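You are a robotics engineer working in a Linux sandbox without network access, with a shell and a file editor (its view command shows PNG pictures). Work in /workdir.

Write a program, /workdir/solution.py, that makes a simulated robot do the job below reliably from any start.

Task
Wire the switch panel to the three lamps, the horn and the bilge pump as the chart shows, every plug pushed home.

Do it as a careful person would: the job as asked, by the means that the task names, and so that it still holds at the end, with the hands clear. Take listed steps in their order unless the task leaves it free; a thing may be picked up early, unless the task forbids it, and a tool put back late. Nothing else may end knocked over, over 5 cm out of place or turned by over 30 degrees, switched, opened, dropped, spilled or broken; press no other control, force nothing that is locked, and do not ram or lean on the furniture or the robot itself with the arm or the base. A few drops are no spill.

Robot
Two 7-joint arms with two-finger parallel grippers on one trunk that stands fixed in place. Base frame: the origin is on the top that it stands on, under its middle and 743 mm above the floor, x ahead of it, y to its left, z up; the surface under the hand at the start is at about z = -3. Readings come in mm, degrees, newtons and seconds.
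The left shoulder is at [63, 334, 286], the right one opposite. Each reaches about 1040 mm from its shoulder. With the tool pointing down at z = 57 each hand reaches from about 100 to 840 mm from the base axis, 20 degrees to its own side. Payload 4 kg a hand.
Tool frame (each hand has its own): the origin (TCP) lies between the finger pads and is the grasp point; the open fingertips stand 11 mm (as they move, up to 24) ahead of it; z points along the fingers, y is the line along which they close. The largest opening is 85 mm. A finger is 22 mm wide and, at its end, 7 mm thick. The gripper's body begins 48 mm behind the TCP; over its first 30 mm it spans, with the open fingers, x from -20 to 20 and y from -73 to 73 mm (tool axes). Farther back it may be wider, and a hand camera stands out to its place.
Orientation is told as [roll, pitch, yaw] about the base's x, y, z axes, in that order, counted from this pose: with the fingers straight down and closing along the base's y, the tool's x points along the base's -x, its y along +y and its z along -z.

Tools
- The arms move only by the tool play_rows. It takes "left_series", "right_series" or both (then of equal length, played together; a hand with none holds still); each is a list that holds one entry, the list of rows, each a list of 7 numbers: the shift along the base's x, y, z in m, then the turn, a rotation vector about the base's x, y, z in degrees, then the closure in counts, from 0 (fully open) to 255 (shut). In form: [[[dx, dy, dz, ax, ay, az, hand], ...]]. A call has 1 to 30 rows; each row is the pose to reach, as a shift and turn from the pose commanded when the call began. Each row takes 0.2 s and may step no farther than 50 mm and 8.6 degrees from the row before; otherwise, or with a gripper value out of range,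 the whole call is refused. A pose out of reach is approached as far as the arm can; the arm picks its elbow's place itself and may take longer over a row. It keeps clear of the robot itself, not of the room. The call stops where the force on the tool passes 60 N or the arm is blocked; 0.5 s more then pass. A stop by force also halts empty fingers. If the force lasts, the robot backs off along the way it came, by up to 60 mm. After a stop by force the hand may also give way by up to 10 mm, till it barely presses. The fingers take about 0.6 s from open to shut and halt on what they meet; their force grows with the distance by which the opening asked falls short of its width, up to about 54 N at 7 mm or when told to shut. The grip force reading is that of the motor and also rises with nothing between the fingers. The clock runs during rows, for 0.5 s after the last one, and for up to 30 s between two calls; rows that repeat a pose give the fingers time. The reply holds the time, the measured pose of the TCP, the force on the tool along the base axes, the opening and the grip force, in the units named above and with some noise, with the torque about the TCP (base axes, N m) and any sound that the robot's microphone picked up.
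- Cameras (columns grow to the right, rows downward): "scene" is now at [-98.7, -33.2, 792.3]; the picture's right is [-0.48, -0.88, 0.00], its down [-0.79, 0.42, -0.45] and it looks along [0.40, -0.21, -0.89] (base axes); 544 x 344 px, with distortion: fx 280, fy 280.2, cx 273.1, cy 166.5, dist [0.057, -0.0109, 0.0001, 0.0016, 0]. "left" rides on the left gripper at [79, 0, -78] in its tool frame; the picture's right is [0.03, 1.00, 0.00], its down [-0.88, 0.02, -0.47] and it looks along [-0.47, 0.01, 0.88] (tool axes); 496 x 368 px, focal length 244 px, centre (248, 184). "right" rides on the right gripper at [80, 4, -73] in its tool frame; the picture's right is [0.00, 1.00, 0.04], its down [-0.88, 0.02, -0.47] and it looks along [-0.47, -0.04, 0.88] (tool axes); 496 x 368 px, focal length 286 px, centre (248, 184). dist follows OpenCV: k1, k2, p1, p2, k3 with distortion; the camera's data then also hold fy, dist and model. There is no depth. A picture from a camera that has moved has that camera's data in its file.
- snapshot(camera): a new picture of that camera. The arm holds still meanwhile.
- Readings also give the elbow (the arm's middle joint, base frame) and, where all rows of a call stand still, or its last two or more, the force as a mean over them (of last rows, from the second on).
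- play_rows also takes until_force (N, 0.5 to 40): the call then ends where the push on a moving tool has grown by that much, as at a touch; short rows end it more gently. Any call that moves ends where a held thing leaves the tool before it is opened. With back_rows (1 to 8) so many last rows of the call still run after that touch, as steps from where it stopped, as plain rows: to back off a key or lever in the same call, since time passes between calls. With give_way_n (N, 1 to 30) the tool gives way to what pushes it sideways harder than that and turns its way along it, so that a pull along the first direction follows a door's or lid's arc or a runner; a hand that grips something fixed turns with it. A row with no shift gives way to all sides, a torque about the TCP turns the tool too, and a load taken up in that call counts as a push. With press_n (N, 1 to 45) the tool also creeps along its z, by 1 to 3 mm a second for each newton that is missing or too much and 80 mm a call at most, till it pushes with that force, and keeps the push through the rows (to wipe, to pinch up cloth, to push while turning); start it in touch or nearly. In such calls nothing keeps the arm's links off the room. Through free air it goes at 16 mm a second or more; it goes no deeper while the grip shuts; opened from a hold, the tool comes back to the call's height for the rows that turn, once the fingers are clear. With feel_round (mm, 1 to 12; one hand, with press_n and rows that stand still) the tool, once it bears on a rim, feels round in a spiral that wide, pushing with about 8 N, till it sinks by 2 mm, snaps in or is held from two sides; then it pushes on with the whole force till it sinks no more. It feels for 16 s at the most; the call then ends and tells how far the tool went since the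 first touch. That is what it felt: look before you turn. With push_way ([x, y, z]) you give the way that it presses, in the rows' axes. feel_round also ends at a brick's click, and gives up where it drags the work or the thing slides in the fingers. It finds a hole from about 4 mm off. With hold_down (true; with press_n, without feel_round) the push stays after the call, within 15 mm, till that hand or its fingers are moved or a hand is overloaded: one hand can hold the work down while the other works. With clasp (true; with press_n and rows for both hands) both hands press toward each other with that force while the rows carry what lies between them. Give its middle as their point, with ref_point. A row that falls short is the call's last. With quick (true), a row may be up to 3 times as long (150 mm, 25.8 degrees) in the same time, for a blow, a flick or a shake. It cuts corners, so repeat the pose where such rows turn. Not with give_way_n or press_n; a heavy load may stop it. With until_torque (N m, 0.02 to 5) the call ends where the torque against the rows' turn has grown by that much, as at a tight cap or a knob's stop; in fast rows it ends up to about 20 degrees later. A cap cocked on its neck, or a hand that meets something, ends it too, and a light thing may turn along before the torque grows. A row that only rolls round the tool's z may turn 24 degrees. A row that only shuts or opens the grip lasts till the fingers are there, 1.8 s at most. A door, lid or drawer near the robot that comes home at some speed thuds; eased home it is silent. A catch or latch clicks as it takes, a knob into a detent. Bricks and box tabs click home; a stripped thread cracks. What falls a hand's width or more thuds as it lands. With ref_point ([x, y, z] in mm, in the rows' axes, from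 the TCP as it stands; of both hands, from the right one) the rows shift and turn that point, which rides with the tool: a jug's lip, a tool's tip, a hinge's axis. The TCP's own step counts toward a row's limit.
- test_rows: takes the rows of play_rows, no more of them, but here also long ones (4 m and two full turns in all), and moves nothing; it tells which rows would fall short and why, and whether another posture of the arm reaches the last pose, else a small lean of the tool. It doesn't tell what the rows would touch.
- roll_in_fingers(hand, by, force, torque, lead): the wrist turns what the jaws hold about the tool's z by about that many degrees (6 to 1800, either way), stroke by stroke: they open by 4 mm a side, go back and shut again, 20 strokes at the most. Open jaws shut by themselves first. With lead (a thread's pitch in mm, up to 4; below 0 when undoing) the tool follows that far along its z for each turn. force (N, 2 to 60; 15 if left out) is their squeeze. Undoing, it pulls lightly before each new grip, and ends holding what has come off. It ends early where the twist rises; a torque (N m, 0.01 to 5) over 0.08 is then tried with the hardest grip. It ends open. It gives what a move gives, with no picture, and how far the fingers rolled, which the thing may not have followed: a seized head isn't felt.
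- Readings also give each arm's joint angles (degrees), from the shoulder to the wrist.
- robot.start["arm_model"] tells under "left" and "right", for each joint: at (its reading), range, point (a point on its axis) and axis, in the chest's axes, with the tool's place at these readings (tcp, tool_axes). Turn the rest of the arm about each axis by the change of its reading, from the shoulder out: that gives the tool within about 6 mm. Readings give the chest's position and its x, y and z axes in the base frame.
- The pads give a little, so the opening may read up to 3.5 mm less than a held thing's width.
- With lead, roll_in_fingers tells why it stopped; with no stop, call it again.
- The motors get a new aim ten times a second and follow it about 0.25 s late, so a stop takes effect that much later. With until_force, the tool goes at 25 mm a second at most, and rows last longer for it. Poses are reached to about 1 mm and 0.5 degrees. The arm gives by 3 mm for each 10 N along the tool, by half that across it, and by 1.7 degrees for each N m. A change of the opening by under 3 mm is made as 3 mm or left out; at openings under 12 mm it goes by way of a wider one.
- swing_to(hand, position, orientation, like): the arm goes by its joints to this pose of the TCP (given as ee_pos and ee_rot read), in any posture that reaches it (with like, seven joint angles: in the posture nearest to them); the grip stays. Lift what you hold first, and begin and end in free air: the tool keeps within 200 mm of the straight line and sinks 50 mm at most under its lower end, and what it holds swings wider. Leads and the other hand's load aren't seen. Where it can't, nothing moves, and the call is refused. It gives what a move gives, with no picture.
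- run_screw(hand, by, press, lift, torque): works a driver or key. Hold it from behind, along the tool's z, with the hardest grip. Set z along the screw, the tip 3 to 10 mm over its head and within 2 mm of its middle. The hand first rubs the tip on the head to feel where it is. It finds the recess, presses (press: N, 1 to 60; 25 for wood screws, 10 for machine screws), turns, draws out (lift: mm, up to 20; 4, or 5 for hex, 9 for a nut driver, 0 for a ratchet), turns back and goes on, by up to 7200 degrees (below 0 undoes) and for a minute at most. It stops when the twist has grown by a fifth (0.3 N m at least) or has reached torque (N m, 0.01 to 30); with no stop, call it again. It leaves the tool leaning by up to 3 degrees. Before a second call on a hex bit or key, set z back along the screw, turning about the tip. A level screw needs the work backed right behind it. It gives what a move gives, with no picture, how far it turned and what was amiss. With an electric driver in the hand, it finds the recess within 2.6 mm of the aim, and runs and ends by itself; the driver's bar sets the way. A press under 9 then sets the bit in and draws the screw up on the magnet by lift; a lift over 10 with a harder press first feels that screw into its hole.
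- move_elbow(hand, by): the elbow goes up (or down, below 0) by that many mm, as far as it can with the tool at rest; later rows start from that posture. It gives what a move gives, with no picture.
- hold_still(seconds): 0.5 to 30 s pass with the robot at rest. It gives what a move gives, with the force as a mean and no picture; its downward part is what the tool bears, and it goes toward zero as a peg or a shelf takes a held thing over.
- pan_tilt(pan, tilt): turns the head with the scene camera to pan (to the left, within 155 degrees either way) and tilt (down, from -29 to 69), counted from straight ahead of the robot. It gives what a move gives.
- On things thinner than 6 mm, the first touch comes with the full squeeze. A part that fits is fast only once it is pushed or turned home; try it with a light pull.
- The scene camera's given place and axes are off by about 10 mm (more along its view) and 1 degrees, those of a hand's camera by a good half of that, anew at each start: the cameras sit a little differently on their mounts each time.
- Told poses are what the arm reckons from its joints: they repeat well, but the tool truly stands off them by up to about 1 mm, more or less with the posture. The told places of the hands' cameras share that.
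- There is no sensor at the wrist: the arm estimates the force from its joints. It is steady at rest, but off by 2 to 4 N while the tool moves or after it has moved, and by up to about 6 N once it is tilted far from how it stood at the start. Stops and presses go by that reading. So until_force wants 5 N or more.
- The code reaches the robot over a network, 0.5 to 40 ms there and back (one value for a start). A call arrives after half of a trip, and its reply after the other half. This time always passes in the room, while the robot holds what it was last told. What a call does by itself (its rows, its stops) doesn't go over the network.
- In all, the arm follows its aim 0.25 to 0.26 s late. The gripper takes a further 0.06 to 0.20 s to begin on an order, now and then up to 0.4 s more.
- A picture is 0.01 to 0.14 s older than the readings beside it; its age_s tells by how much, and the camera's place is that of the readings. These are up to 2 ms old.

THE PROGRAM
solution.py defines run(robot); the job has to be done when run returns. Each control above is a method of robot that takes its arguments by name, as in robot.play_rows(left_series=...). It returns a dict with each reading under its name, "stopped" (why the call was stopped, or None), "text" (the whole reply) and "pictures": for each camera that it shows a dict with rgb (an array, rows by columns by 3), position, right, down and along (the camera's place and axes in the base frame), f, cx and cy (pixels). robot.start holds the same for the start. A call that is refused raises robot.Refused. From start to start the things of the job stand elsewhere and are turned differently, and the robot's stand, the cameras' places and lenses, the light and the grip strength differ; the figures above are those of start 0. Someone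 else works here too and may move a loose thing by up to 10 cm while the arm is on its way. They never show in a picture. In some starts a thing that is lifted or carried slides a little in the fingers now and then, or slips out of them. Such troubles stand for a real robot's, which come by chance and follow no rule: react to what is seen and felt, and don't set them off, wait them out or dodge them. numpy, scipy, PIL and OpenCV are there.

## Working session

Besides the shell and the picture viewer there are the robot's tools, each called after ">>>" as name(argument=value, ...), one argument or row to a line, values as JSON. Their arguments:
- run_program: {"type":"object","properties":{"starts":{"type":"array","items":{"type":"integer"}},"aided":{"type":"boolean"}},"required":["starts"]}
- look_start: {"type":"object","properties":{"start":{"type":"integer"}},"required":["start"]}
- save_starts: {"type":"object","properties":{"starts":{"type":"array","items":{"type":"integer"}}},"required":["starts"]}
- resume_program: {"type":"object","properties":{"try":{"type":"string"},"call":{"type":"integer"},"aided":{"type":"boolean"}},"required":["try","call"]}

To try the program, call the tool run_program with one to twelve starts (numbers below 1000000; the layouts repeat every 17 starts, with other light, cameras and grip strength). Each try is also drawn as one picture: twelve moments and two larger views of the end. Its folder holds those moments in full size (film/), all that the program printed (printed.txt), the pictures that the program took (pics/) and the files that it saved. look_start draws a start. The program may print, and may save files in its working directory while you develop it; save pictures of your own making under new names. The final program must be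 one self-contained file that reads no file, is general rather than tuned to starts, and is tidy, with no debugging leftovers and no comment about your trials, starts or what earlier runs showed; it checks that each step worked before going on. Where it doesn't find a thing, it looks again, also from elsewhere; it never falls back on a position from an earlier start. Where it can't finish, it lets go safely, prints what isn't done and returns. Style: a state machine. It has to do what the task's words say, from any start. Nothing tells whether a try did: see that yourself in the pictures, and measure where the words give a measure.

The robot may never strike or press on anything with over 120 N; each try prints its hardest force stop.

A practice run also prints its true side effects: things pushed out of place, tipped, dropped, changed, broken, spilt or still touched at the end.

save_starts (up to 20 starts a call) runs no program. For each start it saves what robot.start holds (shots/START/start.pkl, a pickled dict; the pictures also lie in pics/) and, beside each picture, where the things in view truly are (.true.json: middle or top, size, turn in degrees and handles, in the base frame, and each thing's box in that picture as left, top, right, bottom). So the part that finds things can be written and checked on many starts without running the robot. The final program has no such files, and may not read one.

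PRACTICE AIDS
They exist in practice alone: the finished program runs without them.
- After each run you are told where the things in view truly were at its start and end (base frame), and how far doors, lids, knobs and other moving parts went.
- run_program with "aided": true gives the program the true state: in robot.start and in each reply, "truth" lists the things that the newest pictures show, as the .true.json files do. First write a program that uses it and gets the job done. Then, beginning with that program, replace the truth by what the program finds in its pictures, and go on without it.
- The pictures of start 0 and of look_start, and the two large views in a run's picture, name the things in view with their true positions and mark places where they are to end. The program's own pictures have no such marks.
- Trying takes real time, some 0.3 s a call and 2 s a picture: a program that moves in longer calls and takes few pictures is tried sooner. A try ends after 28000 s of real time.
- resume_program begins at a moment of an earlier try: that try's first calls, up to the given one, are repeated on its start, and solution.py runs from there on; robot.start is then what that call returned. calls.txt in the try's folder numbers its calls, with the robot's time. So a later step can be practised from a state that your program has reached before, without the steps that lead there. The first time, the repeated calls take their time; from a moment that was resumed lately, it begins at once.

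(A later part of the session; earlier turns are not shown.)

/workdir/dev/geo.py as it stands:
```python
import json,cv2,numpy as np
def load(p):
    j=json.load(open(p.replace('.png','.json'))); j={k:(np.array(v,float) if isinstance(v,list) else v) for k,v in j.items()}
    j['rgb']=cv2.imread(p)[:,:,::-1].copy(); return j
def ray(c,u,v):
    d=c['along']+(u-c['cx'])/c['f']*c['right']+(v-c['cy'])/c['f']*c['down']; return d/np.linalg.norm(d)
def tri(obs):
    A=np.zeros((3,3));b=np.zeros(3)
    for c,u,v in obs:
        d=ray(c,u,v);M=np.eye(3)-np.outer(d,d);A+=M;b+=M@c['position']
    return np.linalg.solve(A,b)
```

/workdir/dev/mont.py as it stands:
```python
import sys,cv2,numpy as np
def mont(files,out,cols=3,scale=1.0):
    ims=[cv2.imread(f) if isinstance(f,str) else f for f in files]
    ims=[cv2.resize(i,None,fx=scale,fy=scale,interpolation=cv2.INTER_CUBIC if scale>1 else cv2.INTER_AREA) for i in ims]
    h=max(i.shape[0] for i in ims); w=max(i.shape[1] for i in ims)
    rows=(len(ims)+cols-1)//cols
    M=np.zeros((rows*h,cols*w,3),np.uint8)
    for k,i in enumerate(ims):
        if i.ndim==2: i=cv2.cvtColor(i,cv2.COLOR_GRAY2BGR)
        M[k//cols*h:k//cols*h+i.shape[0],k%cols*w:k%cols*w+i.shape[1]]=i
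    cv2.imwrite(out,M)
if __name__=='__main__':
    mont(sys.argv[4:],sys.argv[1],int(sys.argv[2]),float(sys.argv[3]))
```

View /workdir/view/a.png

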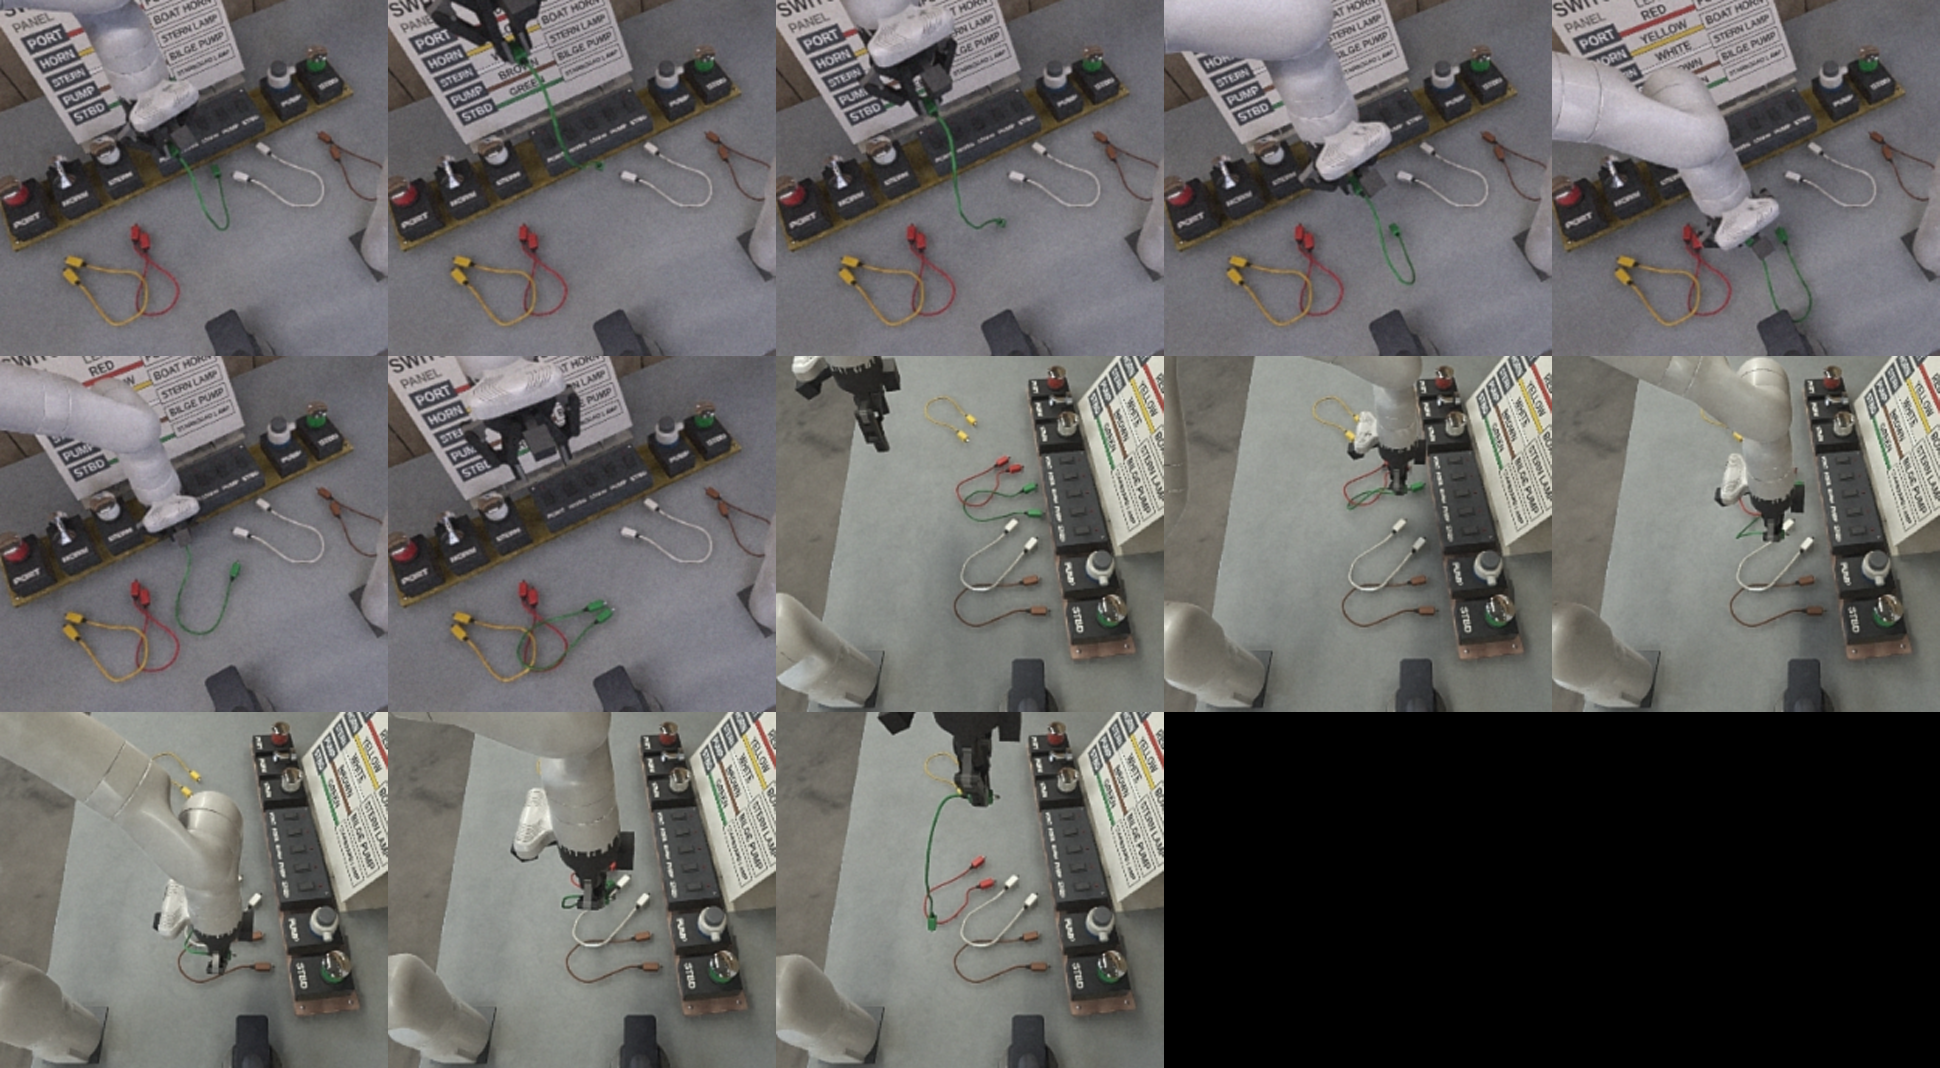

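```bash
cd /workdir
cat > dev/t1.py <<'E'
from geo import *
from mont import mont
def rect(c,z,x0,x1,y0,y1,r=1):
    X,Y=np.meshgrid(np.arange(x1,x0,-r),np.arange(y1,y0,-r),indexing='ij')
    P=np.stack([X,Y,np.full(X.shape,z)],-1)-c['position']
    w=P@c['along'];u=P@c['right']/w*c['f']+c['cx'];v=P@c['down']/w*c['f']+c['cy']
    im=cv2.remap(c['rgb'][:,:,::-1].copy(),u.astype('f4'),v.astype('f4'),cv2.INTER_CUBIC)
    for y in range(y0//50*50,y1,50): cv2.line(im,(int((y1-y)/r),0),(int((y1-y)/r),12),(0,255,255));cv2.putText(im,str(y),(int((y1-y)/r)-12,24),0,.4,(0,255,255))
    for x in range(x0//50*50,x1,50): cv2.line(im,(0,int((x1-x)/r)),(12,int((x1-x)/r)),(0,255,255));cv2.putText(im,str(x),(14,int((x1-x)/r)+4),0,.4,(0,255,255))
    return im
import glob
fs=['shots/0/pics/000_left.png','shots/0/pics/000_right.png',sorted(glob.glob('runs/005_start0/pics/*left.png'))[-1]]
mont([rect(load(f),53,370,560,-500,320,.45) for f in fs],'view/a.png',1,1)
P='runs/003_start0/pics/%03d_left.png'
c={k:load(P%k) for k in (0,2,4,6,9,11,14,16,18,20,33)}
pos={0:(0,0),2:(1,0),4:(2,0),6:(0,1),9:(1,1),11:(2,1),14:(0,2),16:(1,2),18:(2,2),20:(0,3),33:(1,3)}
def o(k,x,y): return c[k],(x*1935/1932-645*pos[k][0])/1.3,(y*1935/1932-478*pos[k][1])/1.3
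print('chart STBD',tri([o(0,370,238),o(2,1016,384),o(33,1133,1647),o(18,1677,1298)]))
print('chart PORT',tri([o(0,383,355),o(33,1108,1775),o(18,1677,1421)]))
print('chart corner',tri([o(0,406,208),o(2,1056,341),o(33,1192,1594),o(18,1724,1255)]),tri([o(0,129,208),o(2,746,341),o(33,785,1591),o(18,1397,1251)]))
print('lamp top',tri([o(0,381,163),o(2,1031,324),o(33,1220,1604)]))
print('horn mouth',tri([o(0,457,141),o(14,331,1346),o(16,975,1396),o(18,1812,1254)]))
E
python3 dev/t1.py
```

```text
chart STBD [578.27336438  60.26149301  81.9184889 ]
chart PORT [662.36192843  64.09101166 204.65931957]
chart corner [555.07815718 115.08581771  35.39202805] [ 563.55228934 -276.80618514   37.39153236]
lamp top [476.24409224  63.03227146  89.66164937]
horn mouth [452.26817214 151.83768867  73.19812671]
```

View /workdir/view/a.png

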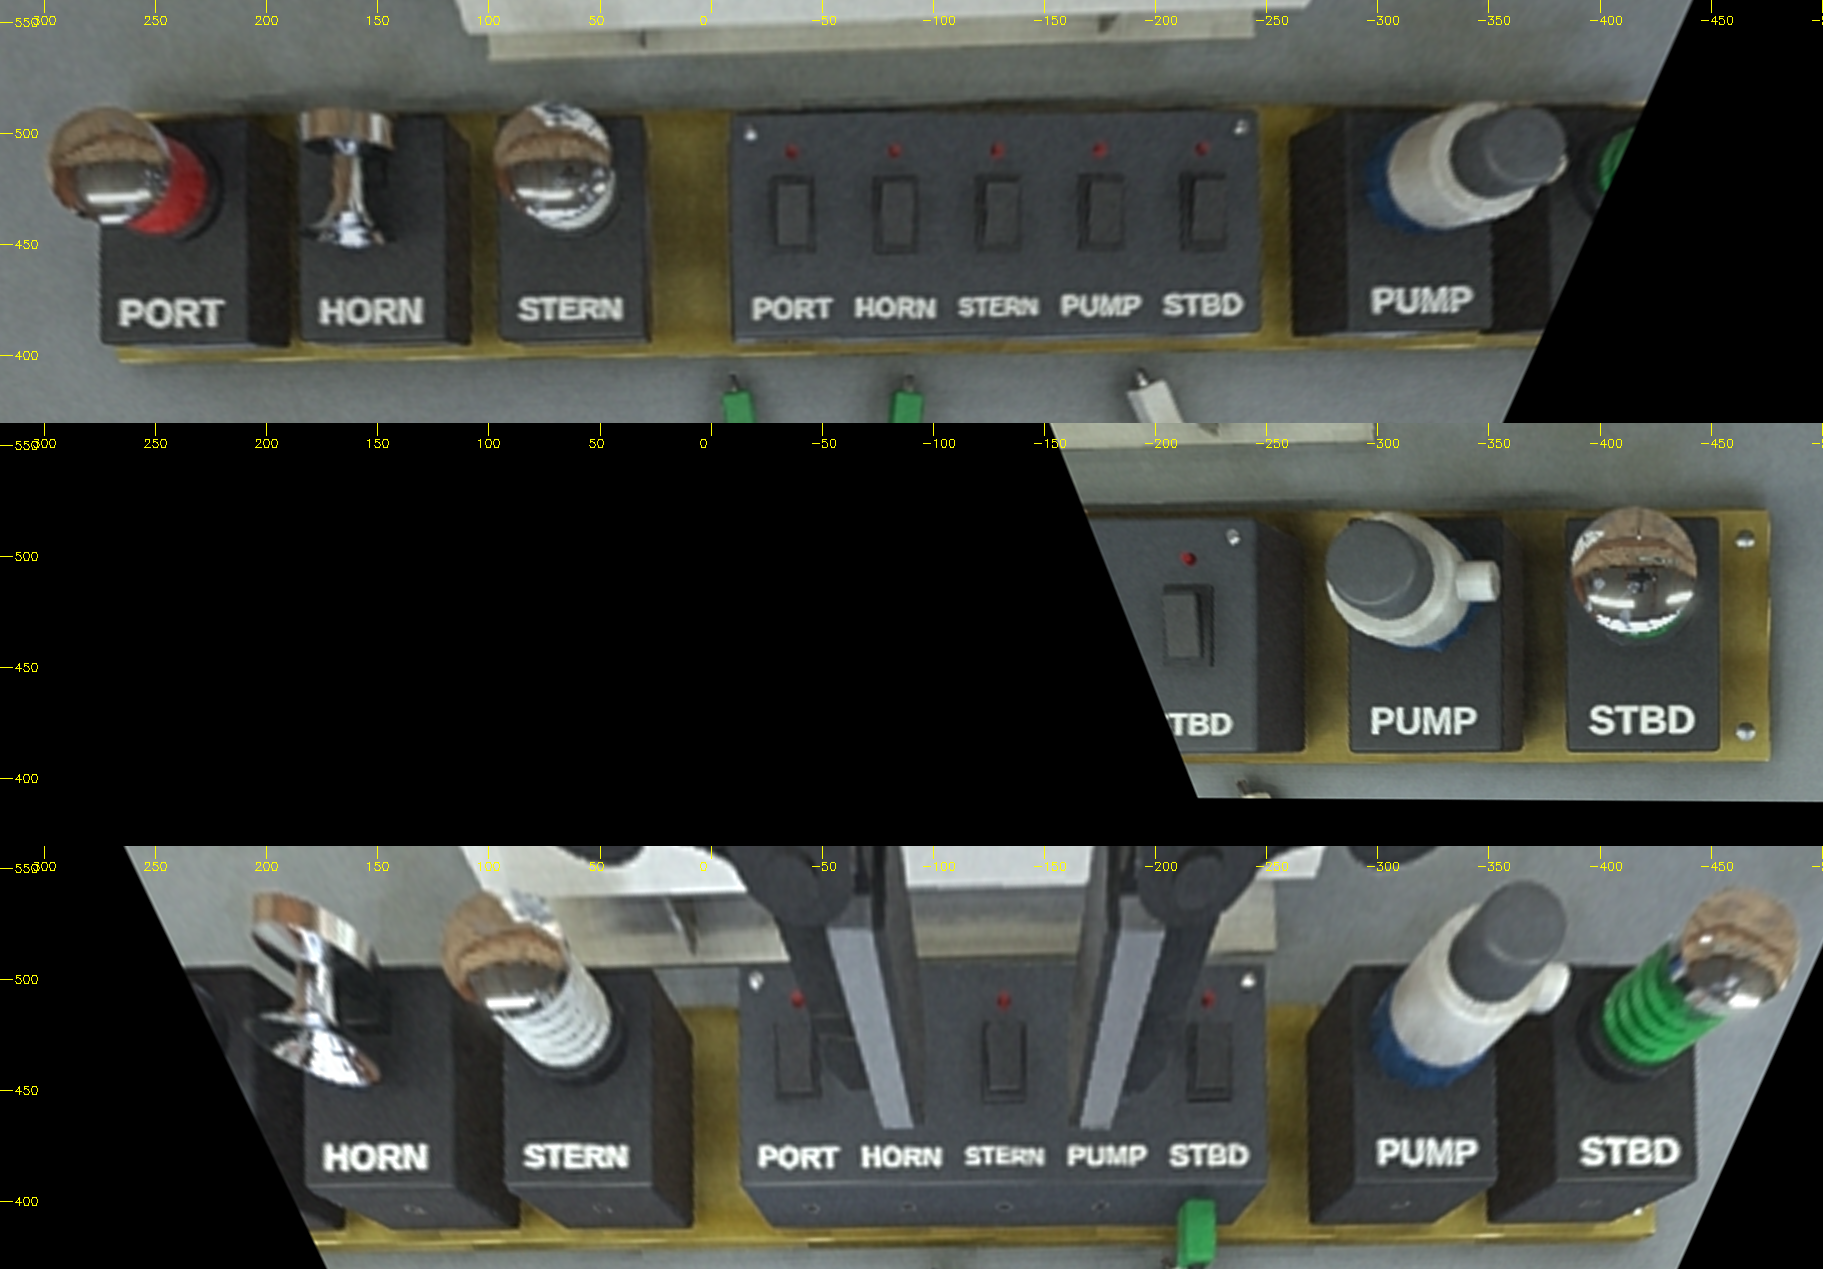

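```bash
cd /workdir; mkdir -p src; cat > src/00_head.py <<'E'
"""Wire the switch panel to the lamps, the horn and the bilge pump as the chart shows.

Units are mm, degrees, newtons and seconds. The board frame has its origin on the table under
the middle of the panel's front face, x into the sockets, y to the left and z up.
"""
import itertools
from dataclasses import dataclass, field, replace

import cv2
import numpy as np
from scipy import ndimage, optimize
from scipy.spatial import cKDTree
from scipy.spatial.transform import Rotation

HANDS = ("left", "right")
COLOURS = ("red", "yellow", "white", "brown", "green")


class Trouble(Exception):
    """A step did not work."""
E
cat > src/10_geometry.py <<'E'


# ---------------------------------------------------------------------------- geometry

TOOL_DOWN = np.diag([-1.0, 1.0, -1.0])
UP = np.array([0.0, 0.0, 1.0])


def turn(axes, *angles):
    return Rotation.from_euler(axes, angles if len(angles) > 1 else angles[0], degrees=True).as_matrix()


def tool_axes(heading, roll=0.0, pitch=0.0):
    """Tool orientation for a plug along `heading`: rolled about the plug, pitched about the pads."""
    return turn("ZXY", heading, roll, pitch) @ TOOL_DOWN


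def wrap(angle):
    return (np.asarray(angle) + 180.0) % 360.0 - 180.0


def along(heading):
    return np.array([np.cos(np.radians(heading)), np.sin(np.radians(heading)), 0.0])


def heading_of(vector):
    return float(np.degrees(np.arctan2(vector[1], vector[0])))


def angle_between(axes_a, axes_b):
    return float(np.degrees(Rotation.from_matrix(axes_a @ axes_b.T).magnitude()))


def box(xs, ys, zs):
    return np.array(list(itertools.product(xs, ys, zs)), float)


def lattice(origin, row_step, column_step, rows, columns):
    """Points of a flat grid in space, rows by columns by 3."""
    return (np.asarray(origin, float) + np.arange(rows)[:, None, None] * np.asarray(row_step)
            + np.arange(columns)[None, :, None] * np.asarray(column_step))


def ramp(value, zero, one):
    return np.clip((value - zero) / (one - zero), 0.0, 1.0)


def fill_hull(canvas, pixels, value, smooth=False):
    hull = cv2.convexHull(np.round(np.clip(pixels, -8000, 8000) * 16).astype(np.int32))
    cv2.fillConvexPoly(canvas, hull, value, cv2.LINE_AA if smooth else cv2.LINE_8, 4)


def climb(score, start, steps, halvings):
    """Pattern search for the highest score; returns the best parameters and their score."""
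    best, steps = np.array(start, float), np.array(steps, float)
    top = score(best)
    for _ in range(halvings):
        for _ in range(12):
            before = top
            for index, sign in itertools.product(np.flatnonzero(steps), (1, -1)):
                trial = best.copy()
                trial[index] += sign * steps[index]
                value = score(trial)
                if value > top:
                    best, top = trial, value
            if top == before:
                break
        steps /= 2
    return best, top


@dataclass
class View:
    """A picture with its camera; the columns of `axes` are its right, down and along."""
    rgb: np.ndarray
    position: np.ndarray
    axes: np.ndarray
    focal: np.ndarray
    centre: np.ndarray
    dist: np.ndarray
    hand: str = None
    tcp: np.ndarray = None
    tool: np.ndarray = None
    gap: float = None

    @classmethod
    def of(cls, picture, **more):
        axes = np.column_stack([picture[key] for key in ("right", "down", "along")])
        return cls(np.ascontiguousarray(picture["rgb"], np.uint8), np.array(picture["position"], float), axes,
                   np.array([picture["f"], picture.get("fy", picture["f"])], float),
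                   np.array([picture["cx"], picture["cy"]], float) - 0.5,
                   np.array(picture.get("dist", np.zeros(5)), float), **more)

    def corrected(self, mount):
        """This view with the camera shifted and turned on its bracket by `mount` (tool axes)."""
        twist = Rotation.from_rotvec(self.tool @ mount[3:], degrees=True).as_matrix()
        return replace(self, position=self.position + self.tool @ mount[:3], axes=twist @ self.axes)

    def depth(self, points):
        return (points - self.position) @ self.axes[:, 2]

    def project(self, points):
        local = (points - self.position) @ self.axes
        flat = local[..., :2] / np.maximum(local[..., 2:], 1.0)
        if self.dist.any():
            k1, k2, p1, p2, k3 = self.dist
            x, y = flat[..., 0], flat[..., 1]
            r2 = np.minimum(x * x + y * y, 3.0)
            gain = 1 + r2 * (k1 + r2 * (k2 + r2 * k3))
            flat = np.stack([x * gain + 2 * p1 * x * y + p2 * (r2 + 2 * x * x),
                             y * gain + 2 * p2 * x * y + p1 * (r2 + 2 * y * y)], -1)
        return flat * self.focal + self.centre

    def sample(self, image, points, outside=0.0):
        """Values of `image` (in this view's pixels) at a grid of points in space."""
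        pixels = self.project(points).astype(np.float32)
        return cv2.remap(image, pixels[..., 0], pixels[..., 1], cv2.INTER_LINEAR,
                         borderMode=cv2.BORDER_CONSTANT, borderValue=(outside,) * 4)

    def outline(self, solids):
        """Mask of the pixels covered by convex solids, each given by its corners."""
        canvas = np.zeros(self.rgb.shape[:2], np.uint8)
        for corners in solids:
            depth = self.depth(corners)
            ahead = depth > 10
            if not ahead.any():
                continue
            near, far = corners[~ahead][:, None], corners[ahead][None]
            share = (10 - depth[~ahead][:, None]) / (depth[ahead][None] - depth[~ahead][:, None])
            cut = (near + share[..., None] * (far - near)).reshape(-1, 3)
            fill_hull(canvas, self.project(np.vstack([corners[ahead], cut])), 1)
        return canvas > 0
E
cat > src/20_arm.py <<'E'


# ---------------------------------------------------------------------------- the arms

SHOULDERS = {"left": np.array([60.0, 330.0, 286.0]), "right": np.array([60.0, -330.0, 286.0])}
UPPER_ARM, FOREARM, WRIST_TO_TCP = 421.0, 314.4, 309.6
WRIST_RANGE = (262.0, 715.0)
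FULL_GAP = 85.0
ELBOW_OUT = 25.0


def finger_reach(gap):
    """How far the fingertips stand ahead of the TCP at this opening."""
    return float(np.interp(gap, (0, 15, 31, 52, 68, 85), (24.4, 24.4, 23.6, 20.8, 16.9, 11.0)))


def gripper_solids(tcp, tool, gap, margin=0.0):
    """The fingers and the gripper's body as convex solids."""
    half, tip = gap / 2, finger_reach(gap) + margin
    solids = [box((-38, 38), (-45, 45), (-140, -48 + margin))]
    for side in (-1, 1):
        def level(width, inner, outer, z):
            return box((-width - margin, width + margin), (side * (inner - margin), side * (outer + margin)), (z,))
        solids.append(np.vstack([level(11, half, half + 7, tip), level(11, half, half + 14, tip - 38)]))
        solids.append(np.vstack([level(14, half, half + 30, tip - 37), level(19, half / 3, 66, -72)]))
    return [tcp + corners @ tool.T for corners in solids]


def robot_solids(readings):
    """The mast and both arms as generous convex solids."""
    ball = np.vstack([np.eye(3), -np.eye(3), box(*[(-0.6, 0.6)] * 3)])
    limbs = [(np.zeros(3), 250 * UP, 85)]
    for hand in HANDS:
        shoulder, elbow = SHOULDERS[hand], np.array(readings[hand + "_elbow"])
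        tcp = np.array(readings[hand + "_ee_pos"])
        ahead = (turn("xyz", *readings[hand + "_ee_rot"]) @ TOOL_DOWN)[:, 2]
        wrist = tcp - WRIST_TO_TCP * ahead
        limbs += [(shoulder * (1, 1, 0), shoulder, 85), (shoulder, elbow, 65), (elbow, wrist, 60),
                  (wrist, tcp, 55), (tcp - 150 * ahead, tcp - 40 * ahead, 100)]
    return [np.vstack([a + radius * ball, b + radius * ball]) for a, b, radius in limbs]


def wrist_distance(hand, position, tool):
    return float(np.linalg.norm(position - WRIST_TO_TCP * tool[:, 2] - SHOULDERS[hand]))


def joints_for(hand, position, tool, swivel, flipped):
    """Approximate joint angles for a pose, with the elbow swung outward by `swivel`."""
    if hand == "right":
        mirror = np.diag([1.0, -1.0, 1.0])
        position, tool = mirror @ position, mirror @ tool @ mirror
    wrist = position - WRIST_TO_TCP * tool[:, 2] - SHOULDERS["left"]
    distance = np.linalg.norm(wrist)
    line = wrist / distance
    foot = min((UPPER_ARM ** 2 - FOREARM ** 2 + distance ** 2) / (2 * distance), UPPER_ARM - 1)
    upward = UP - line * line[2]
    upward = Rotation.from_rotvec(-swivel * line, degrees=True).apply(upward / np.linalg.norm(upward))
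    elbow = line * foot + upward * np.sqrt(UPPER_ARM ** 2 - foot ** 2)
    q1, q2 = heading_of(elbow), np.degrees(np.arccos(elbow[2] / UPPER_ARM))
    forearm = turn("ZY", q1, q2).T @ (wrist - elbow)
    q3, q4 = heading_of(forearm), np.degrees(np.arccos(forearm[2] / np.linalg.norm(forearm)))
    rest = (turn("ZY", q1, q2) @ turn("ZY", q3, q4)).T @ tool
    q5, q6 = heading_of(rest[:, 2]), np.degrees(np.arccos(np.clip(rest[2, 2], -1, 1)))
    q7 = heading_of((rest[2, 0], -rest[2, 1]))
    if flipped:
        q5, q6, q7 = q5 + 180, -q6, q7 + 180
    return wrap([-q1, q2, q3, q4, q5, q6, q7])
E
cat > src/30_board.py <<'E'


# ---------------------------------------------------------------------------- the board

# The board's shape at its nominal size; its place, heading and scale are measured.
PANEL_SOCKETS = (96.0, 48.0, 0.0, -48.0, -96.0)
DEVICE_SOCKETS = (382.0, 290.0, 198.0, -198.0, -290.0)
SOCKETS = PANEL_SOCKETS + DEVICE_SOCKETS
BLOCKS = [(0.0, 122.0)] + [(y, 34.0) for y in DEVICE_SOCKETS]
BLOCK_DEPTH, BLOCK_TOP, SOCKET_HEIGHT, RING_RADIUS = 104.0, 58.0, 38.0, 3.3
PLANK = ((-11.0, 115.0), (-350.0, 442.0), (0.0, 12.0))


@dataclass
class Board:
    origin: np.ndarray
    heading: float
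    scale: float = 1.0

    def world(self, points):
        return self.origin + np.asarray(points, float) @ turn("z", self.heading).T

    def local(self, points):
        return (np.asarray(points, float) - self.origin) @ turn("z", self.heading)

    def shape(self, points):
        """Where points of the nominal shape are."""
        return self.world(np.asarray(points, float) * self.scale)

    def sockets(self):
        return self.shape([(0.0, y, SOCKET_HEIGHT) for y in SOCKETS])

    def blocks(self):
        return self.shape([box((0, BLOCK_DEPTH), (y - half, y + half), (PLANK[2][1], BLOCK_TOP))
                           for y, half in BLOCKS])

    def fittings(self):
        return self.shape([box((42, 96), (y - 25, y + 25), (BLOCK_TOP, 112)) for y in DEVICE_SOCKETS])

    def plank(self, margin=0.0):
        return self.shape(box(*[(low - margin, high + margin) for low, high in PLANK[:2]], PLANK[2]))


def board_guesses(view, shade, seen, count=4):
    """Places of long dark bars on the table, as (x, y, heading) of either front."""
    cell, size = 8.0, 240
    middle = np.array([400.0, 0.0, 40.0])
    pattern = np.full((26, 104), -1.0, np.float32)
    pattern[5:21, 7:97] = 1.0
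    pattern -= pattern.mean()
    dark = (ramp(shade, 0.8, 0.5) * 2 - 1).astype(np.float32) * seen
    found = []
    for heading in np.arange(-90.0, 90.0, 2.5):
        ahead, left = along(heading) * cell, along(heading + 90) * cell
        grid = lattice(middle - (ahead + left) * size / 2, ahead, left, size, size)
        match = cv2.filter2D(view.sample(dark, grid), -1, pattern, borderType=cv2.BORDER_CONSTANT)
        match[np.linalg.norm(grid - middle, axis=-1) > 500] = -np.inf
        best = np.unravel_index(np.argmax(match), match.shape)
        found.append((match[best], grid[best], heading))
    bars = []
    for _, centre, heading in sorted(found, key=lambda item: -item[0]):
        if all(np.linalg.norm(centre - c) > 90 or abs(wrap(2 * (heading - h))) > 30 for c, h in bars):
            bars.append((centre, heading))
    return [(*(centre - 50 * along(front) - 46 * along(front + 90))[:2], front)
            for centre, heading in bars[:count] for front in (heading, float(wrap(heading + 180)))]


def find_board(view, readings):
    """The board's rough pose from a scene picture, or None."""
    seen = ~view.outline(robot_solids(readings))
    red = cv2.GaussianBlur(view.rgb[..., 0].astype(np.float32), (0, 0), 0.7)
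    table = view.outline([box((120, 500), (-250, 250), (0,))]) & seen
    if table.sum() < 200:
        return None
    shade = red / np.percentile(red[table], 60)
    dark = ramp(shade, 0.9, 0.45)
    plain = (np.abs(shade - cv2.blur(shade, (7, 7))) < 0.05) & (shade > 0.65)

    def board_at(p):
        return Board(np.array([p[0], p[1], -5.0]), p[2], p[3])

    def likeness(p, zone):
        board, canvas = board_at(p), np.zeros(shade.shape, np.uint8)
        for pixels in view.project(board.blocks()):
            fill_hull(canvas, pixels, 255, smooth=True)
        labels = board.shape([box((9, 18), (y - 19, y + 19), (BLOCK_TOP,)) for y in SOCKETS])
        for pixels in (*view.project(board.fittings()), *view.project(labels)):
            fill_hull(canvas, pixels, 110, smooth=True)
        model = canvas[zone].astype(float)
        return np.corrcoef(model, dark[zone])[0, 1] - 2 * (p[3] - 1) ** 2 if model.std() > 0 else -1.0

    results = []
    for guess in board_guesses(view, shade, seen):
        rough = board_at((*guess, 1.0))
        zone = view.outline([rough.shape(box((-50, 135), (-420, 510), (0, BLOCK_TOP)))]) & seen
        front = view.outline([rough.shape(box((-260, -50), (-200, 280), (0,)))]) & seen
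        if zone.sum() > 500 and front.sum() > 200 and dark[zone].std() > 0:
            best, score = climb(lambda p: likeness(p, zone), (*guess, 1.0), (12, 12, 2, 0.03), 4)
            results.append((score + plain[front].mean(), score, best))
    if not results:
        return None
    _, score, best = max(results, key=lambda item: item[0])
    DEBUG['board'] = sorted([(round(a, 2), round(b, 2)) for a, b, _ in results])[::-1][:3]  # DEBUG
    return board_at(best) if score > 0.55 else None
E
cat > dev/build.sh <<'E'
#!/bin/bash
# dev/build.sh [final|EXTRA.py] : solution.py from src/*.py; lines ending in "# DEBUG" and dev/debug.py only in dev builds
cd /workdir
if [ "$1" = final ]; then cat src/*.py | grep -v '# DEBUG$' > solution.py
else cat src/*.py dev/debug.py $1 > solution.py; fi
cat src/*.py dev/debug.py > dev/sol.py
python3 -m py_compile solution.py
E
chmod +x dev/build.sh; echo "
DEBUG = {}" > dev/debug.py; dev/build.sh
cat > dev/t_board.py <<'E'
from sol import *
import pickle,os,time
from mont import mont
ims=[]
for s in sorted(os.listdir('shots'),key=lambda s:(int(s)%17,int(s))):
    d=pickle.load(open(f'shots/{s}/start.pkl','rb'));v=View.of(d['pictures']['scene']);t=time.time()
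    b=find_board(v,d);im=v.rgb[:,:,::-1].copy()
    im[v.outline(robot_solids(d))]//=2
    if b:
        S=b.sockets()
        print(s,int(s)%17,b.origin.round()[:2],round(b.heading,1),round(b.scale,3),np.array(DEBUG['board']).tolist(),round(time.time()-t,1),S[[5,9],:2].round().tolist())
        for p in v.project(b.blocks()):cv2.polylines(im,[cv2.convexHull(p.round().astype('i4'))],1,(0,255,255))
    else:print(s,'none',DEBUG)
    ims.append(im)
mont(ims,'view/a.png',6,.6)
E
python3 dev/t_board.py
```

```text
0 0 [ 407. -143.] 1.2 0.966 [[1.61, 0.77], [1.56, 0.8], [1.51, 0.68]] 1.6 [[399.0, 226.0], [413.0, -424.0]]
17 0 [ 414. -119.] -1.5 0.996 [[1.7, 0.87], [1.67, 0.83], [1.4, 0.59]] 1.3 [[424.0, 262.0], [406.0, -408.0]]
34 0 [-217.    6.] -70.0 1.045 [[1.83, 0.85], [1.78, 0.81], [1.73, 0.74]] 1.3 [[158.0, 143.0], [-502.0, -98.0]]
51 0 [ 438. -134.] -1.2 0.989 [[1.61, 0.82], [1.59, 0.83], [1.41, 0.62]] 1.3 [[446.0, 243.0], [432.0, -421.0]]
1003 0 [ 427. -123.] 0.8 0.97 [[1.7, 0.82], [1.61, 0.82], [1.49, 0.61]] 1.3 [[422.0, 248.0], [430.0, -404.0]]
1 1 [449.  27.] -0.8 0.992 [[1.66, 0.84], [1.63, 0.83], [1.59, 0.82]] 1.3 [[454.0, 406.0], [445.0, -261.0]]
18 1 [450.  44.] 0.2 1.015 [[1.65, 0.84], [1.64, 0.84], [1.62, 0.84]] 1.4 [[448.0, 431.0], [451.0, -251.0]]
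2 2 [477. -37.] -84.0 1.0 [[1.66, 0.84], [1.51, 0.66], [1.32, 0.54]] 1.3 [[857.0, 3.0], [189.0, -67.0]]
19 2 [503. -47.] -83.5 1.004 [[1.69, 0.88], [1.61, 0.84], [1.25, 0.74]] 1.2 [[884.0, -4.0], [214.0, -80.0]]
36 2 [464. -41.] -83.2 0.978 [[1.64, 0.83], [1.52, 0.65], [1.31, 0.48]] 1.1 [[835.0, 3.0], [183.0, -74.0]]
257 2 [474. -42.] -83.8 1.019 [[1.6, 0.81], [1.44, 0.65], [1.4, 0.53]] 1.2 [[861.0, 0.0], [181.0, -74.0]]
20011 2 [483. -39.] -83.0 0.981 [[1.59, 0.77], [1.45, 0.75], [1.43, 0.69]] 1.4 [[855.0, 6.0], [200.0, -74.0]]
123456 2 [494. -34.] -83.5 0.996 [[1.61, 0.79], [1.4, 0.7], [1.36, 0.64]] 1.7 [[872.0, 9.0], [207.0, -66.0]]
3 3 [410. -88.] 2.8 0.985 [[1.61, 0.77], [1.53, 0.77], [1.46, 0.79]] 1.3 [[392.0, 288.0], [424.0, -373.0]]
4 4 [492. -18.] -75.8 0.959 [[1.6, 0.83], [1.57, 0.78], [1.08, 0.76]] 1.2 [[847.0, 72.0], [223.0, -87.0]]
5 5 [415. -14.] 13.5 0.978 [[1.58, 0.79], [1.41, 0.55], [1.4, 0.54]] 1.2 [[328.0, 349.0], [481.0, -290.0]]
99999 5 [446. -23.] 15.0 1.007 [[1.63, 0.8], [1.62, 0.81], [1.55, 0.59]] 1.1 [[347.0, 349.0], [522.0, -305.0]]
900002 5 [402. -21.] 14.0 0.97 [[1.57, 0.79], [1.45, 0.58], [1.45, 0.56]] 1.3 [[313.0, 339.0], [471.0, -294.0]]
6 6 [-205.  -24.] 87.0 1.019 [[1.8, 0.83], [1.72, 0.78], [1.65, 0.8]] 1.3 [[-594.0, -3.0], [90.0, -39.0]]
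5004 6 [ 381. -197.] -11.8 0.992 [[1.61, 0.8], [1.6, 0.84], [1.51, 0.72]] 1.2 [[458.0, 174.0], [322.0, -479.0]]
7 7 [457. -45.] -10.5 0.97 [[1.65, 0.86], [1.64, 0.83], [1.56, 0.63]] 1.2 [[525.0, 319.0], [406.0, -322.0]]
8 8 [-152.  -86.] 102.2 0.932 [[1.79, 0.83], [1.77, 0.8], [1.63, 0.79]] 1.2 [[-500.0, -161.0], [112.0, -28.0]]
9 9 [442. -19.] 2.0 0.989 [[1.64, 0.79], [1.63, 0.8], [1.57, 0.79]] 1.3 [[429.0, 358.0], [452.0, -306.0]]
10 10 [422. -95.] -3.2 1.008 [[1.58, 0.79], [1.53, 0.56], [1.51, 0.82]] 1.2 [[444.0, 290.0], [406.0, -386.0]]
11 11 [-137.  -86.] 106.0 0.917 [[1.81, 0.86], [1.73, 0.78], [1.66, 0.81]] 1.2 [[-474.0, -183.0], [118.0, -13.0]]
12 12 [456. -18.] -1.0 0.996 [[1.59, 0.78], [1.58, 0.62], [1.49, 0.76]] 1.3 [[462.0, 363.0], [450.0, -307.0]]
555555 12 [449. -13.] -1.5 0.996 [[1.63, 0.82], [1.5, 0.79], [1.47, 0.58]] 1.3 [[459.0, 367.0], [442.0, -302.0]]
13 13 [-217.    2.] 80.8 1.075 [[1.73, 0.75], [1.68, 0.81], [1.65, 0.75]] 1.4 [[-622.0, 68.0], [91.0, -48.0]]
14 14 [ 335. -507.] 67.0 0.962 [[1.56, 0.72], [1.54, 0.77], [1.33, 0.52]] 1.2 [[-3.0, -363.0], [592.0, -616.0]]
15 15 [440.  50.] 0.2 0.989 [[1.62, 0.82], [1.5, 0.76], [1.48, 0.59]] 1.4 [[438.0, 427.0], [441.0, -237.0]]
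100 15 [448.  41.] 1.5 0.985 [[1.66, 0.82], [1.64, 0.84], [1.59, 0.83]] 1.2 [[438.0, 418.0], [455.0, -244.0]]
16 16 [-199.  -15.] 76.5 0.955 [[1.83, 0.87], [1.78, 0.81], [1.67, 0.84]] 1.3 [[-554.0, 70.0], [70.0, -80.0]]
777001 16 [382. -65.] -9.2 0.947 [[1.6, 0.81], [1.36, 0.49], [1.26, 0.34]] 1.2 [[441.0, 292.0], [338.0, -337.0]]
```

View /workdir/view/a.png

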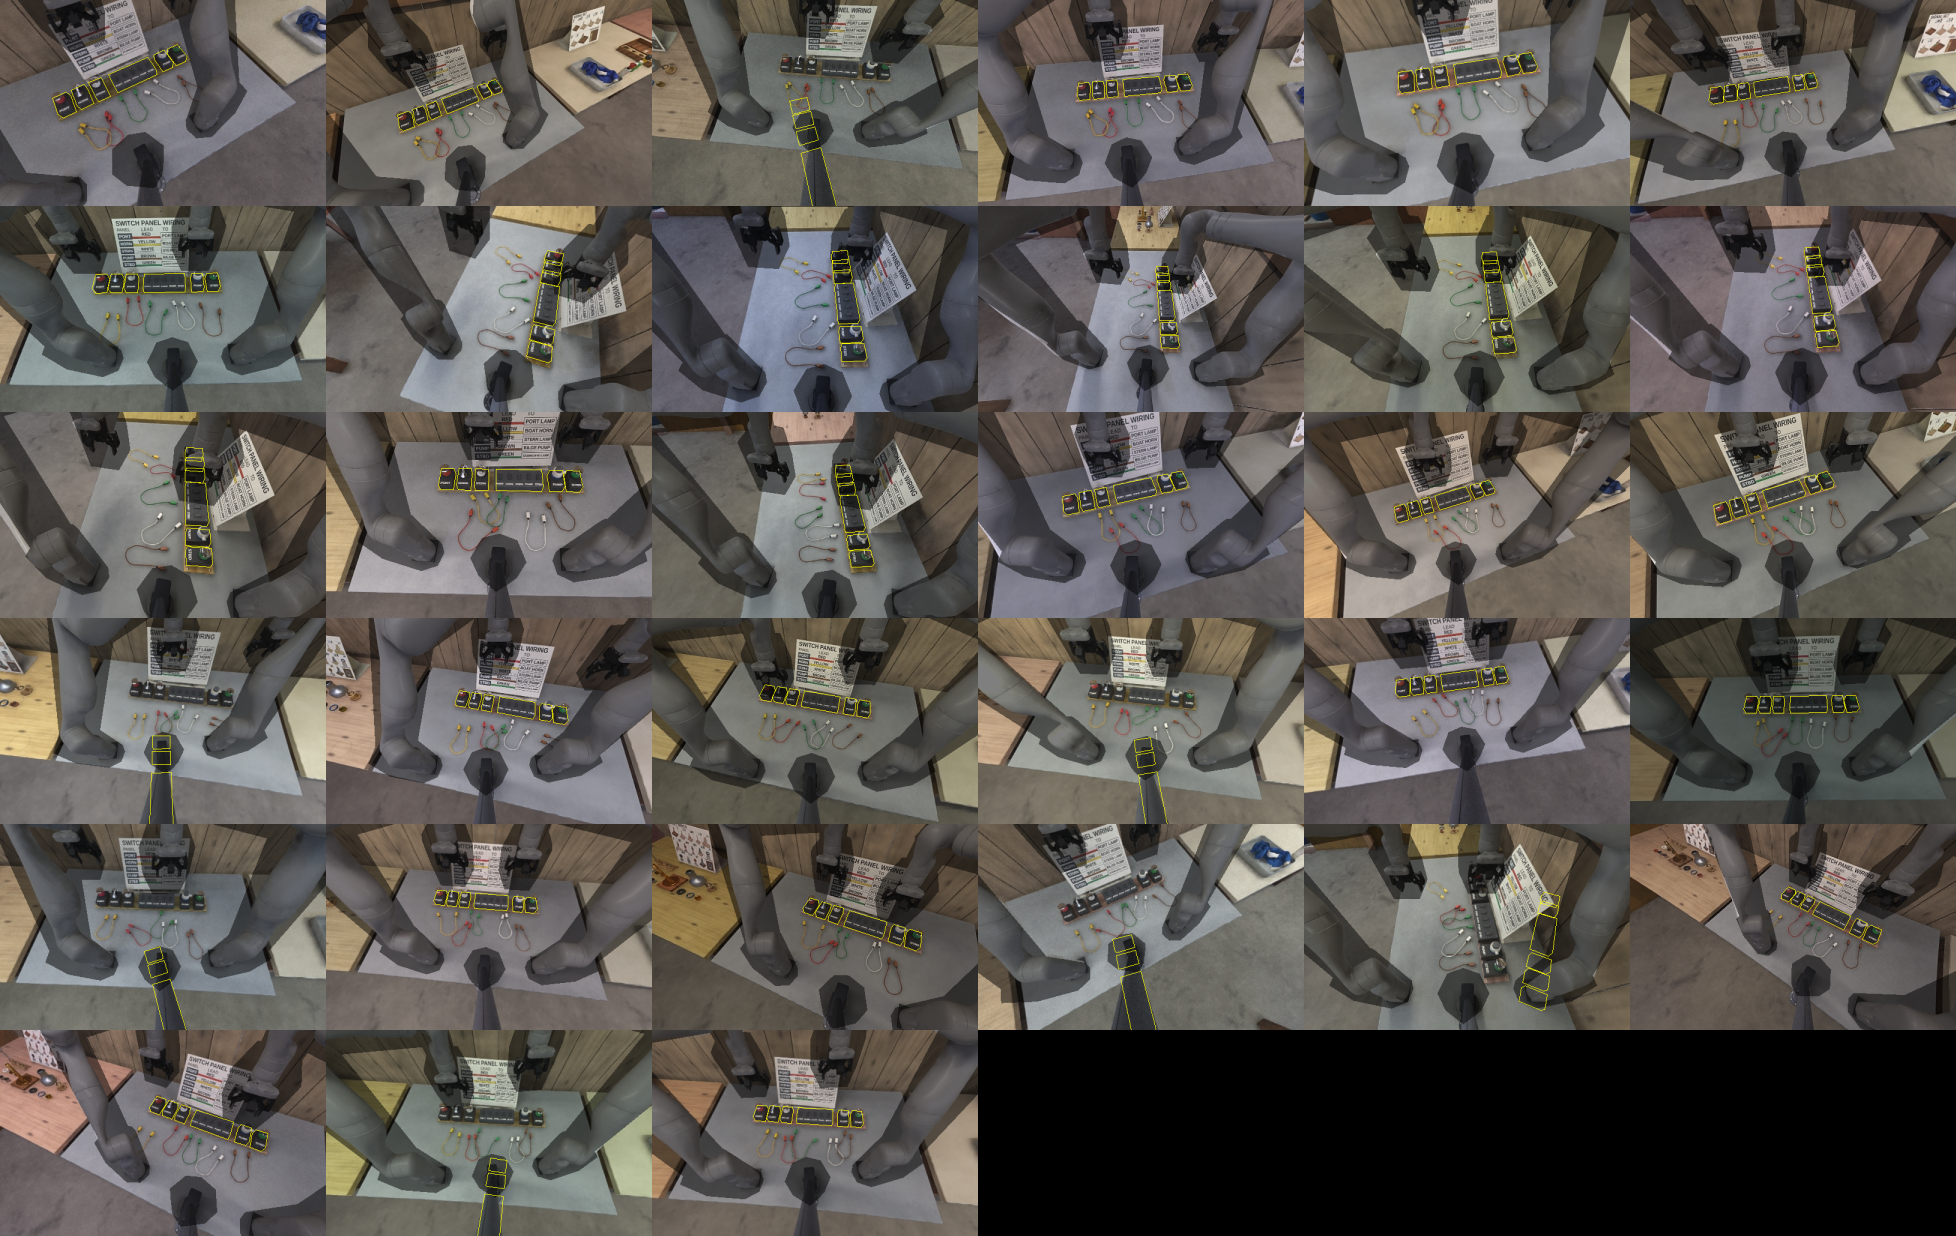

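```bash
cd /workdir; python3 - <<'E'
import re
p='src/20_arm.py';s=open(p).read()
s=s.replace("limbs = [(np.zeros(3), 250 * UP, 85)]","limbs = [(np.zeros(3), 200 * UP, 80), (np.array([-30.0, 0.0, 0.0]), np.array([-600.0, 0.0, 0.0]), 150)]")
open(p,'w').write(s)
p='src/30_board.py';s=open(p).read()
s=s.replace("""(shade > 0.65)

""","""(shade > 0.65)
    lettering = np.minimum(cv2.morphologyEx(shade, cv2.MORPH_TOPHAT, np.ones((7, 7), np.uint8)), 0.4) / 0.4
    tint = view.rgb / np.median(view.rgb[table], axis=0)
    vivid = np.ptp(tint, axis=-1) > 0.4 * tint.max(axis=-1) + 0.1

""")
s=s.replace("""            results.append((score + plain[front].mean(), score, best))
""","""            labels = view.outline(board_at(best).labels()) & seen
            lettered = lettering[labels].sum() / (labels.sum() + 40)
            leads = min(vivid[front].mean(), 0.02) / 0.02
            results.append((score + plain[front].mean() + lettered + 0.3 * leads, score, best))
""")
s=s.replace("""        labels = board.shape([box((9, 18), (y - 19, y + 19), (BLOCK_TOP,)) for y in SOCKETS])
""","").replace("view.project(labels))","view.project(board.labels()))")
s=s.replace("""    def fittings(self):""","""    def labels(self):
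        return self.shape([box((9, 18), (y - 19, y + 19), (BLOCK_TOP,)) for y in SOCKETS])

    def fittings(self):""")
open(p,'w').write(s)
E
dev/build.sh; python3 dev/t_board.py | cut -c1-90
```

```text
0 0 [ 407. -143.] 1.2 0.966 [[2.64, 0.77], [2.58, 0.8], [2.04, 0.6]] 1.5 [[399.0, 226.0], 
17 0 [ 414. -119.] -1.5 0.996 [[2.74, 0.87], [2.58, 0.83], [1.94, 0.58]] 1.1 [[424.0, 262.
34 0 [ 432. -154.] 0.0 0.992 [[2.66, 0.82], [2.56, 0.79], [2.16, 0.57]] 1.1 [[432.0, 225.0
51 0 [ 437. -135.] -0.5 0.989 [[2.55, 0.83], [2.5, 0.82], [2.21, 0.62]] 1.1 [[440.0, 242.0
1003 0 [ 427. -123.] 0.8 0.97 [[2.65, 0.82], [2.63, 0.82], [2.0, 0.61]] 1.2 [[422.0, 248.0
1 1 [449.  29.] -0.8 1.0 [[2.64, 0.83], [2.49, 0.84], [2.38, 0.82]] 1.1 [[454.0, 411.0], [
18 1 [450.  44.] 0.2 1.015 [[2.58, 0.84], [2.4, 0.84], [2.39, 0.84]] 1.2 [[448.0, 431.0], 
2 2 [477. -37.] -84.0 1.0 [[2.44, 0.84], [1.32, 0.57], [1.11, 0.74]] 1.1 [[857.0, 3.0], [1
19 2 [503. -47.] -83.5 1.004 [[2.47, 0.89], [2.43, 0.87], [1.42, 0.79]] 1.1 [[884.0, -4.0]
36 2 [464. -41.] -83.2 0.978 [[2.26, 0.83], [1.57, 0.66], [1.44, 0.69]] 1.1 [[835.0, 3.0],
257 2 [474. -42.] -83.8 1.019 [[2.26, 0.82], [1.49, 0.65], [1.32, 0.73]] 1.2 [[861.0, 0.0]
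20011 2 [483. -39.] -83.0 0.981 [[2.28, 0.77], [1.55, 0.76], [1.5, 0.69]] 1.1 [[855.0, 6.0
123456 2 [494. -34.] -83.5 0.996 [[2.18, 0.79], [1.62, 0.7], [1.48, 0.71]] 1.3 [[872.0, 9.
3 3 [410. -88.] 2.8 0.985 [[2.58, 0.77], [2.53, 0.77], [2.46, 0.79]] 1.2 [[392.0, 288.0], 
4 4 [496. -18.] -75.8 0.966 [[2.25, 0.84], [1.89, 0.79], [1.22, 0.76]] 1.1 [[853.0, 73.0],
5 5 [415. -14.] 13.5 0.978 [[2.54, 0.79], [1.62, 0.54], [1.61, 0.56]] 1.0 [[328.0, 349.0],
99999 5 [446. -23.] 15.0 1.007 [[2.57, 0.79], [2.54, 0.8], [1.68, 0.59]] 1.0 [[347.0, 349.
900002 5 [402. -21.] 14.0 0.97 [[2.59, 0.79], [1.67, 0.56], [1.64, 0.58]] 1.0 [[313.0, 339
6 6 [ 385. -177.] -11.8 0.981 [[2.53, 0.8], [2.49, 0.83], [1.96, 0.62]] 1.0 [[462.0, 190.0
5004 6 [ 380. -194.] -12.0 0.992 [[2.6, 0.84], [2.6, 0.8], [2.25, 0.72]] 1.0 [[459.0, 176.
7 7 [457. -45.] -10.5 0.97 [[2.55, 0.86], [2.52, 0.83], [1.73, 0.38]] 1.1 [[525.0, 319.0],
8 8 [403.  13.] -4.0 0.978 [[2.55, 0.79], [2.48, 0.76], [1.62, 0.52]] 1.0 [[429.0, 386.0],
9 9 [442. -19.] 2.0 0.989 [[2.45, 0.79], [2.44, 0.8], [2.32, 0.79]] 1.1 [[429.0, 358.0], [
10 10 [421. -94.] -2.8 1.007 [[2.55, 0.82], [2.54, 0.79], [2.2, 0.7]] 1.1 [[440.0, 290.0],
11 11 [446.  15.] -3.2 1.007 [[2.59, 0.83], [2.52, 0.8], [2.38, 0.76]] 1.1 [[468.0, 400.0]
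12 12 [456. -18.] -1.0 0.996 [[2.53, 0.78], [2.43, 0.76], [1.6, 0.63]] 1.1 [[462.0, 363.0]
555555 12 [449. -13.] -1.5 0.996 [[2.63, 0.82], [2.61, 0.79], [2.16, 0.58]] 1.0 [[459.0, 3
13 13 [ 422. -116.] 3.5 0.981 [[2.6, 0.83], [2.59, 0.85], [2.53, 0.81]] 1.1 [[399.0, 258.0
14 14 [433. -75.] -84.0 1.008 [[2.28, 0.77], [1.87, 0.52], [1.57, 0.72]] 1.0 [[815.0, -34.
15 15 [440.  50.] 0.2 0.989 [[2.35, 0.82], [2.26, 0.76], [1.72, 0.51]] 1.1 [[438.0, 427.0]
100 15 [446.  42.] 1.8 0.989 [[2.62, 0.84], [2.5, 0.83], [2.47, 0.82]] 1.1 [[435.0, 420.0]
16 16 [387. -55.] -9.8 0.989 [[2.63, 0.84], [2.53, 0.83], [1.57, 0.51]] 1.0 [[451.0, 318.0
777001 16 [382. -65.] -9.2 0.947 [[2.56, 0.81], [1.99, 0.49], [1.48, 0.59]] 1.2 [[441.0, 2
```

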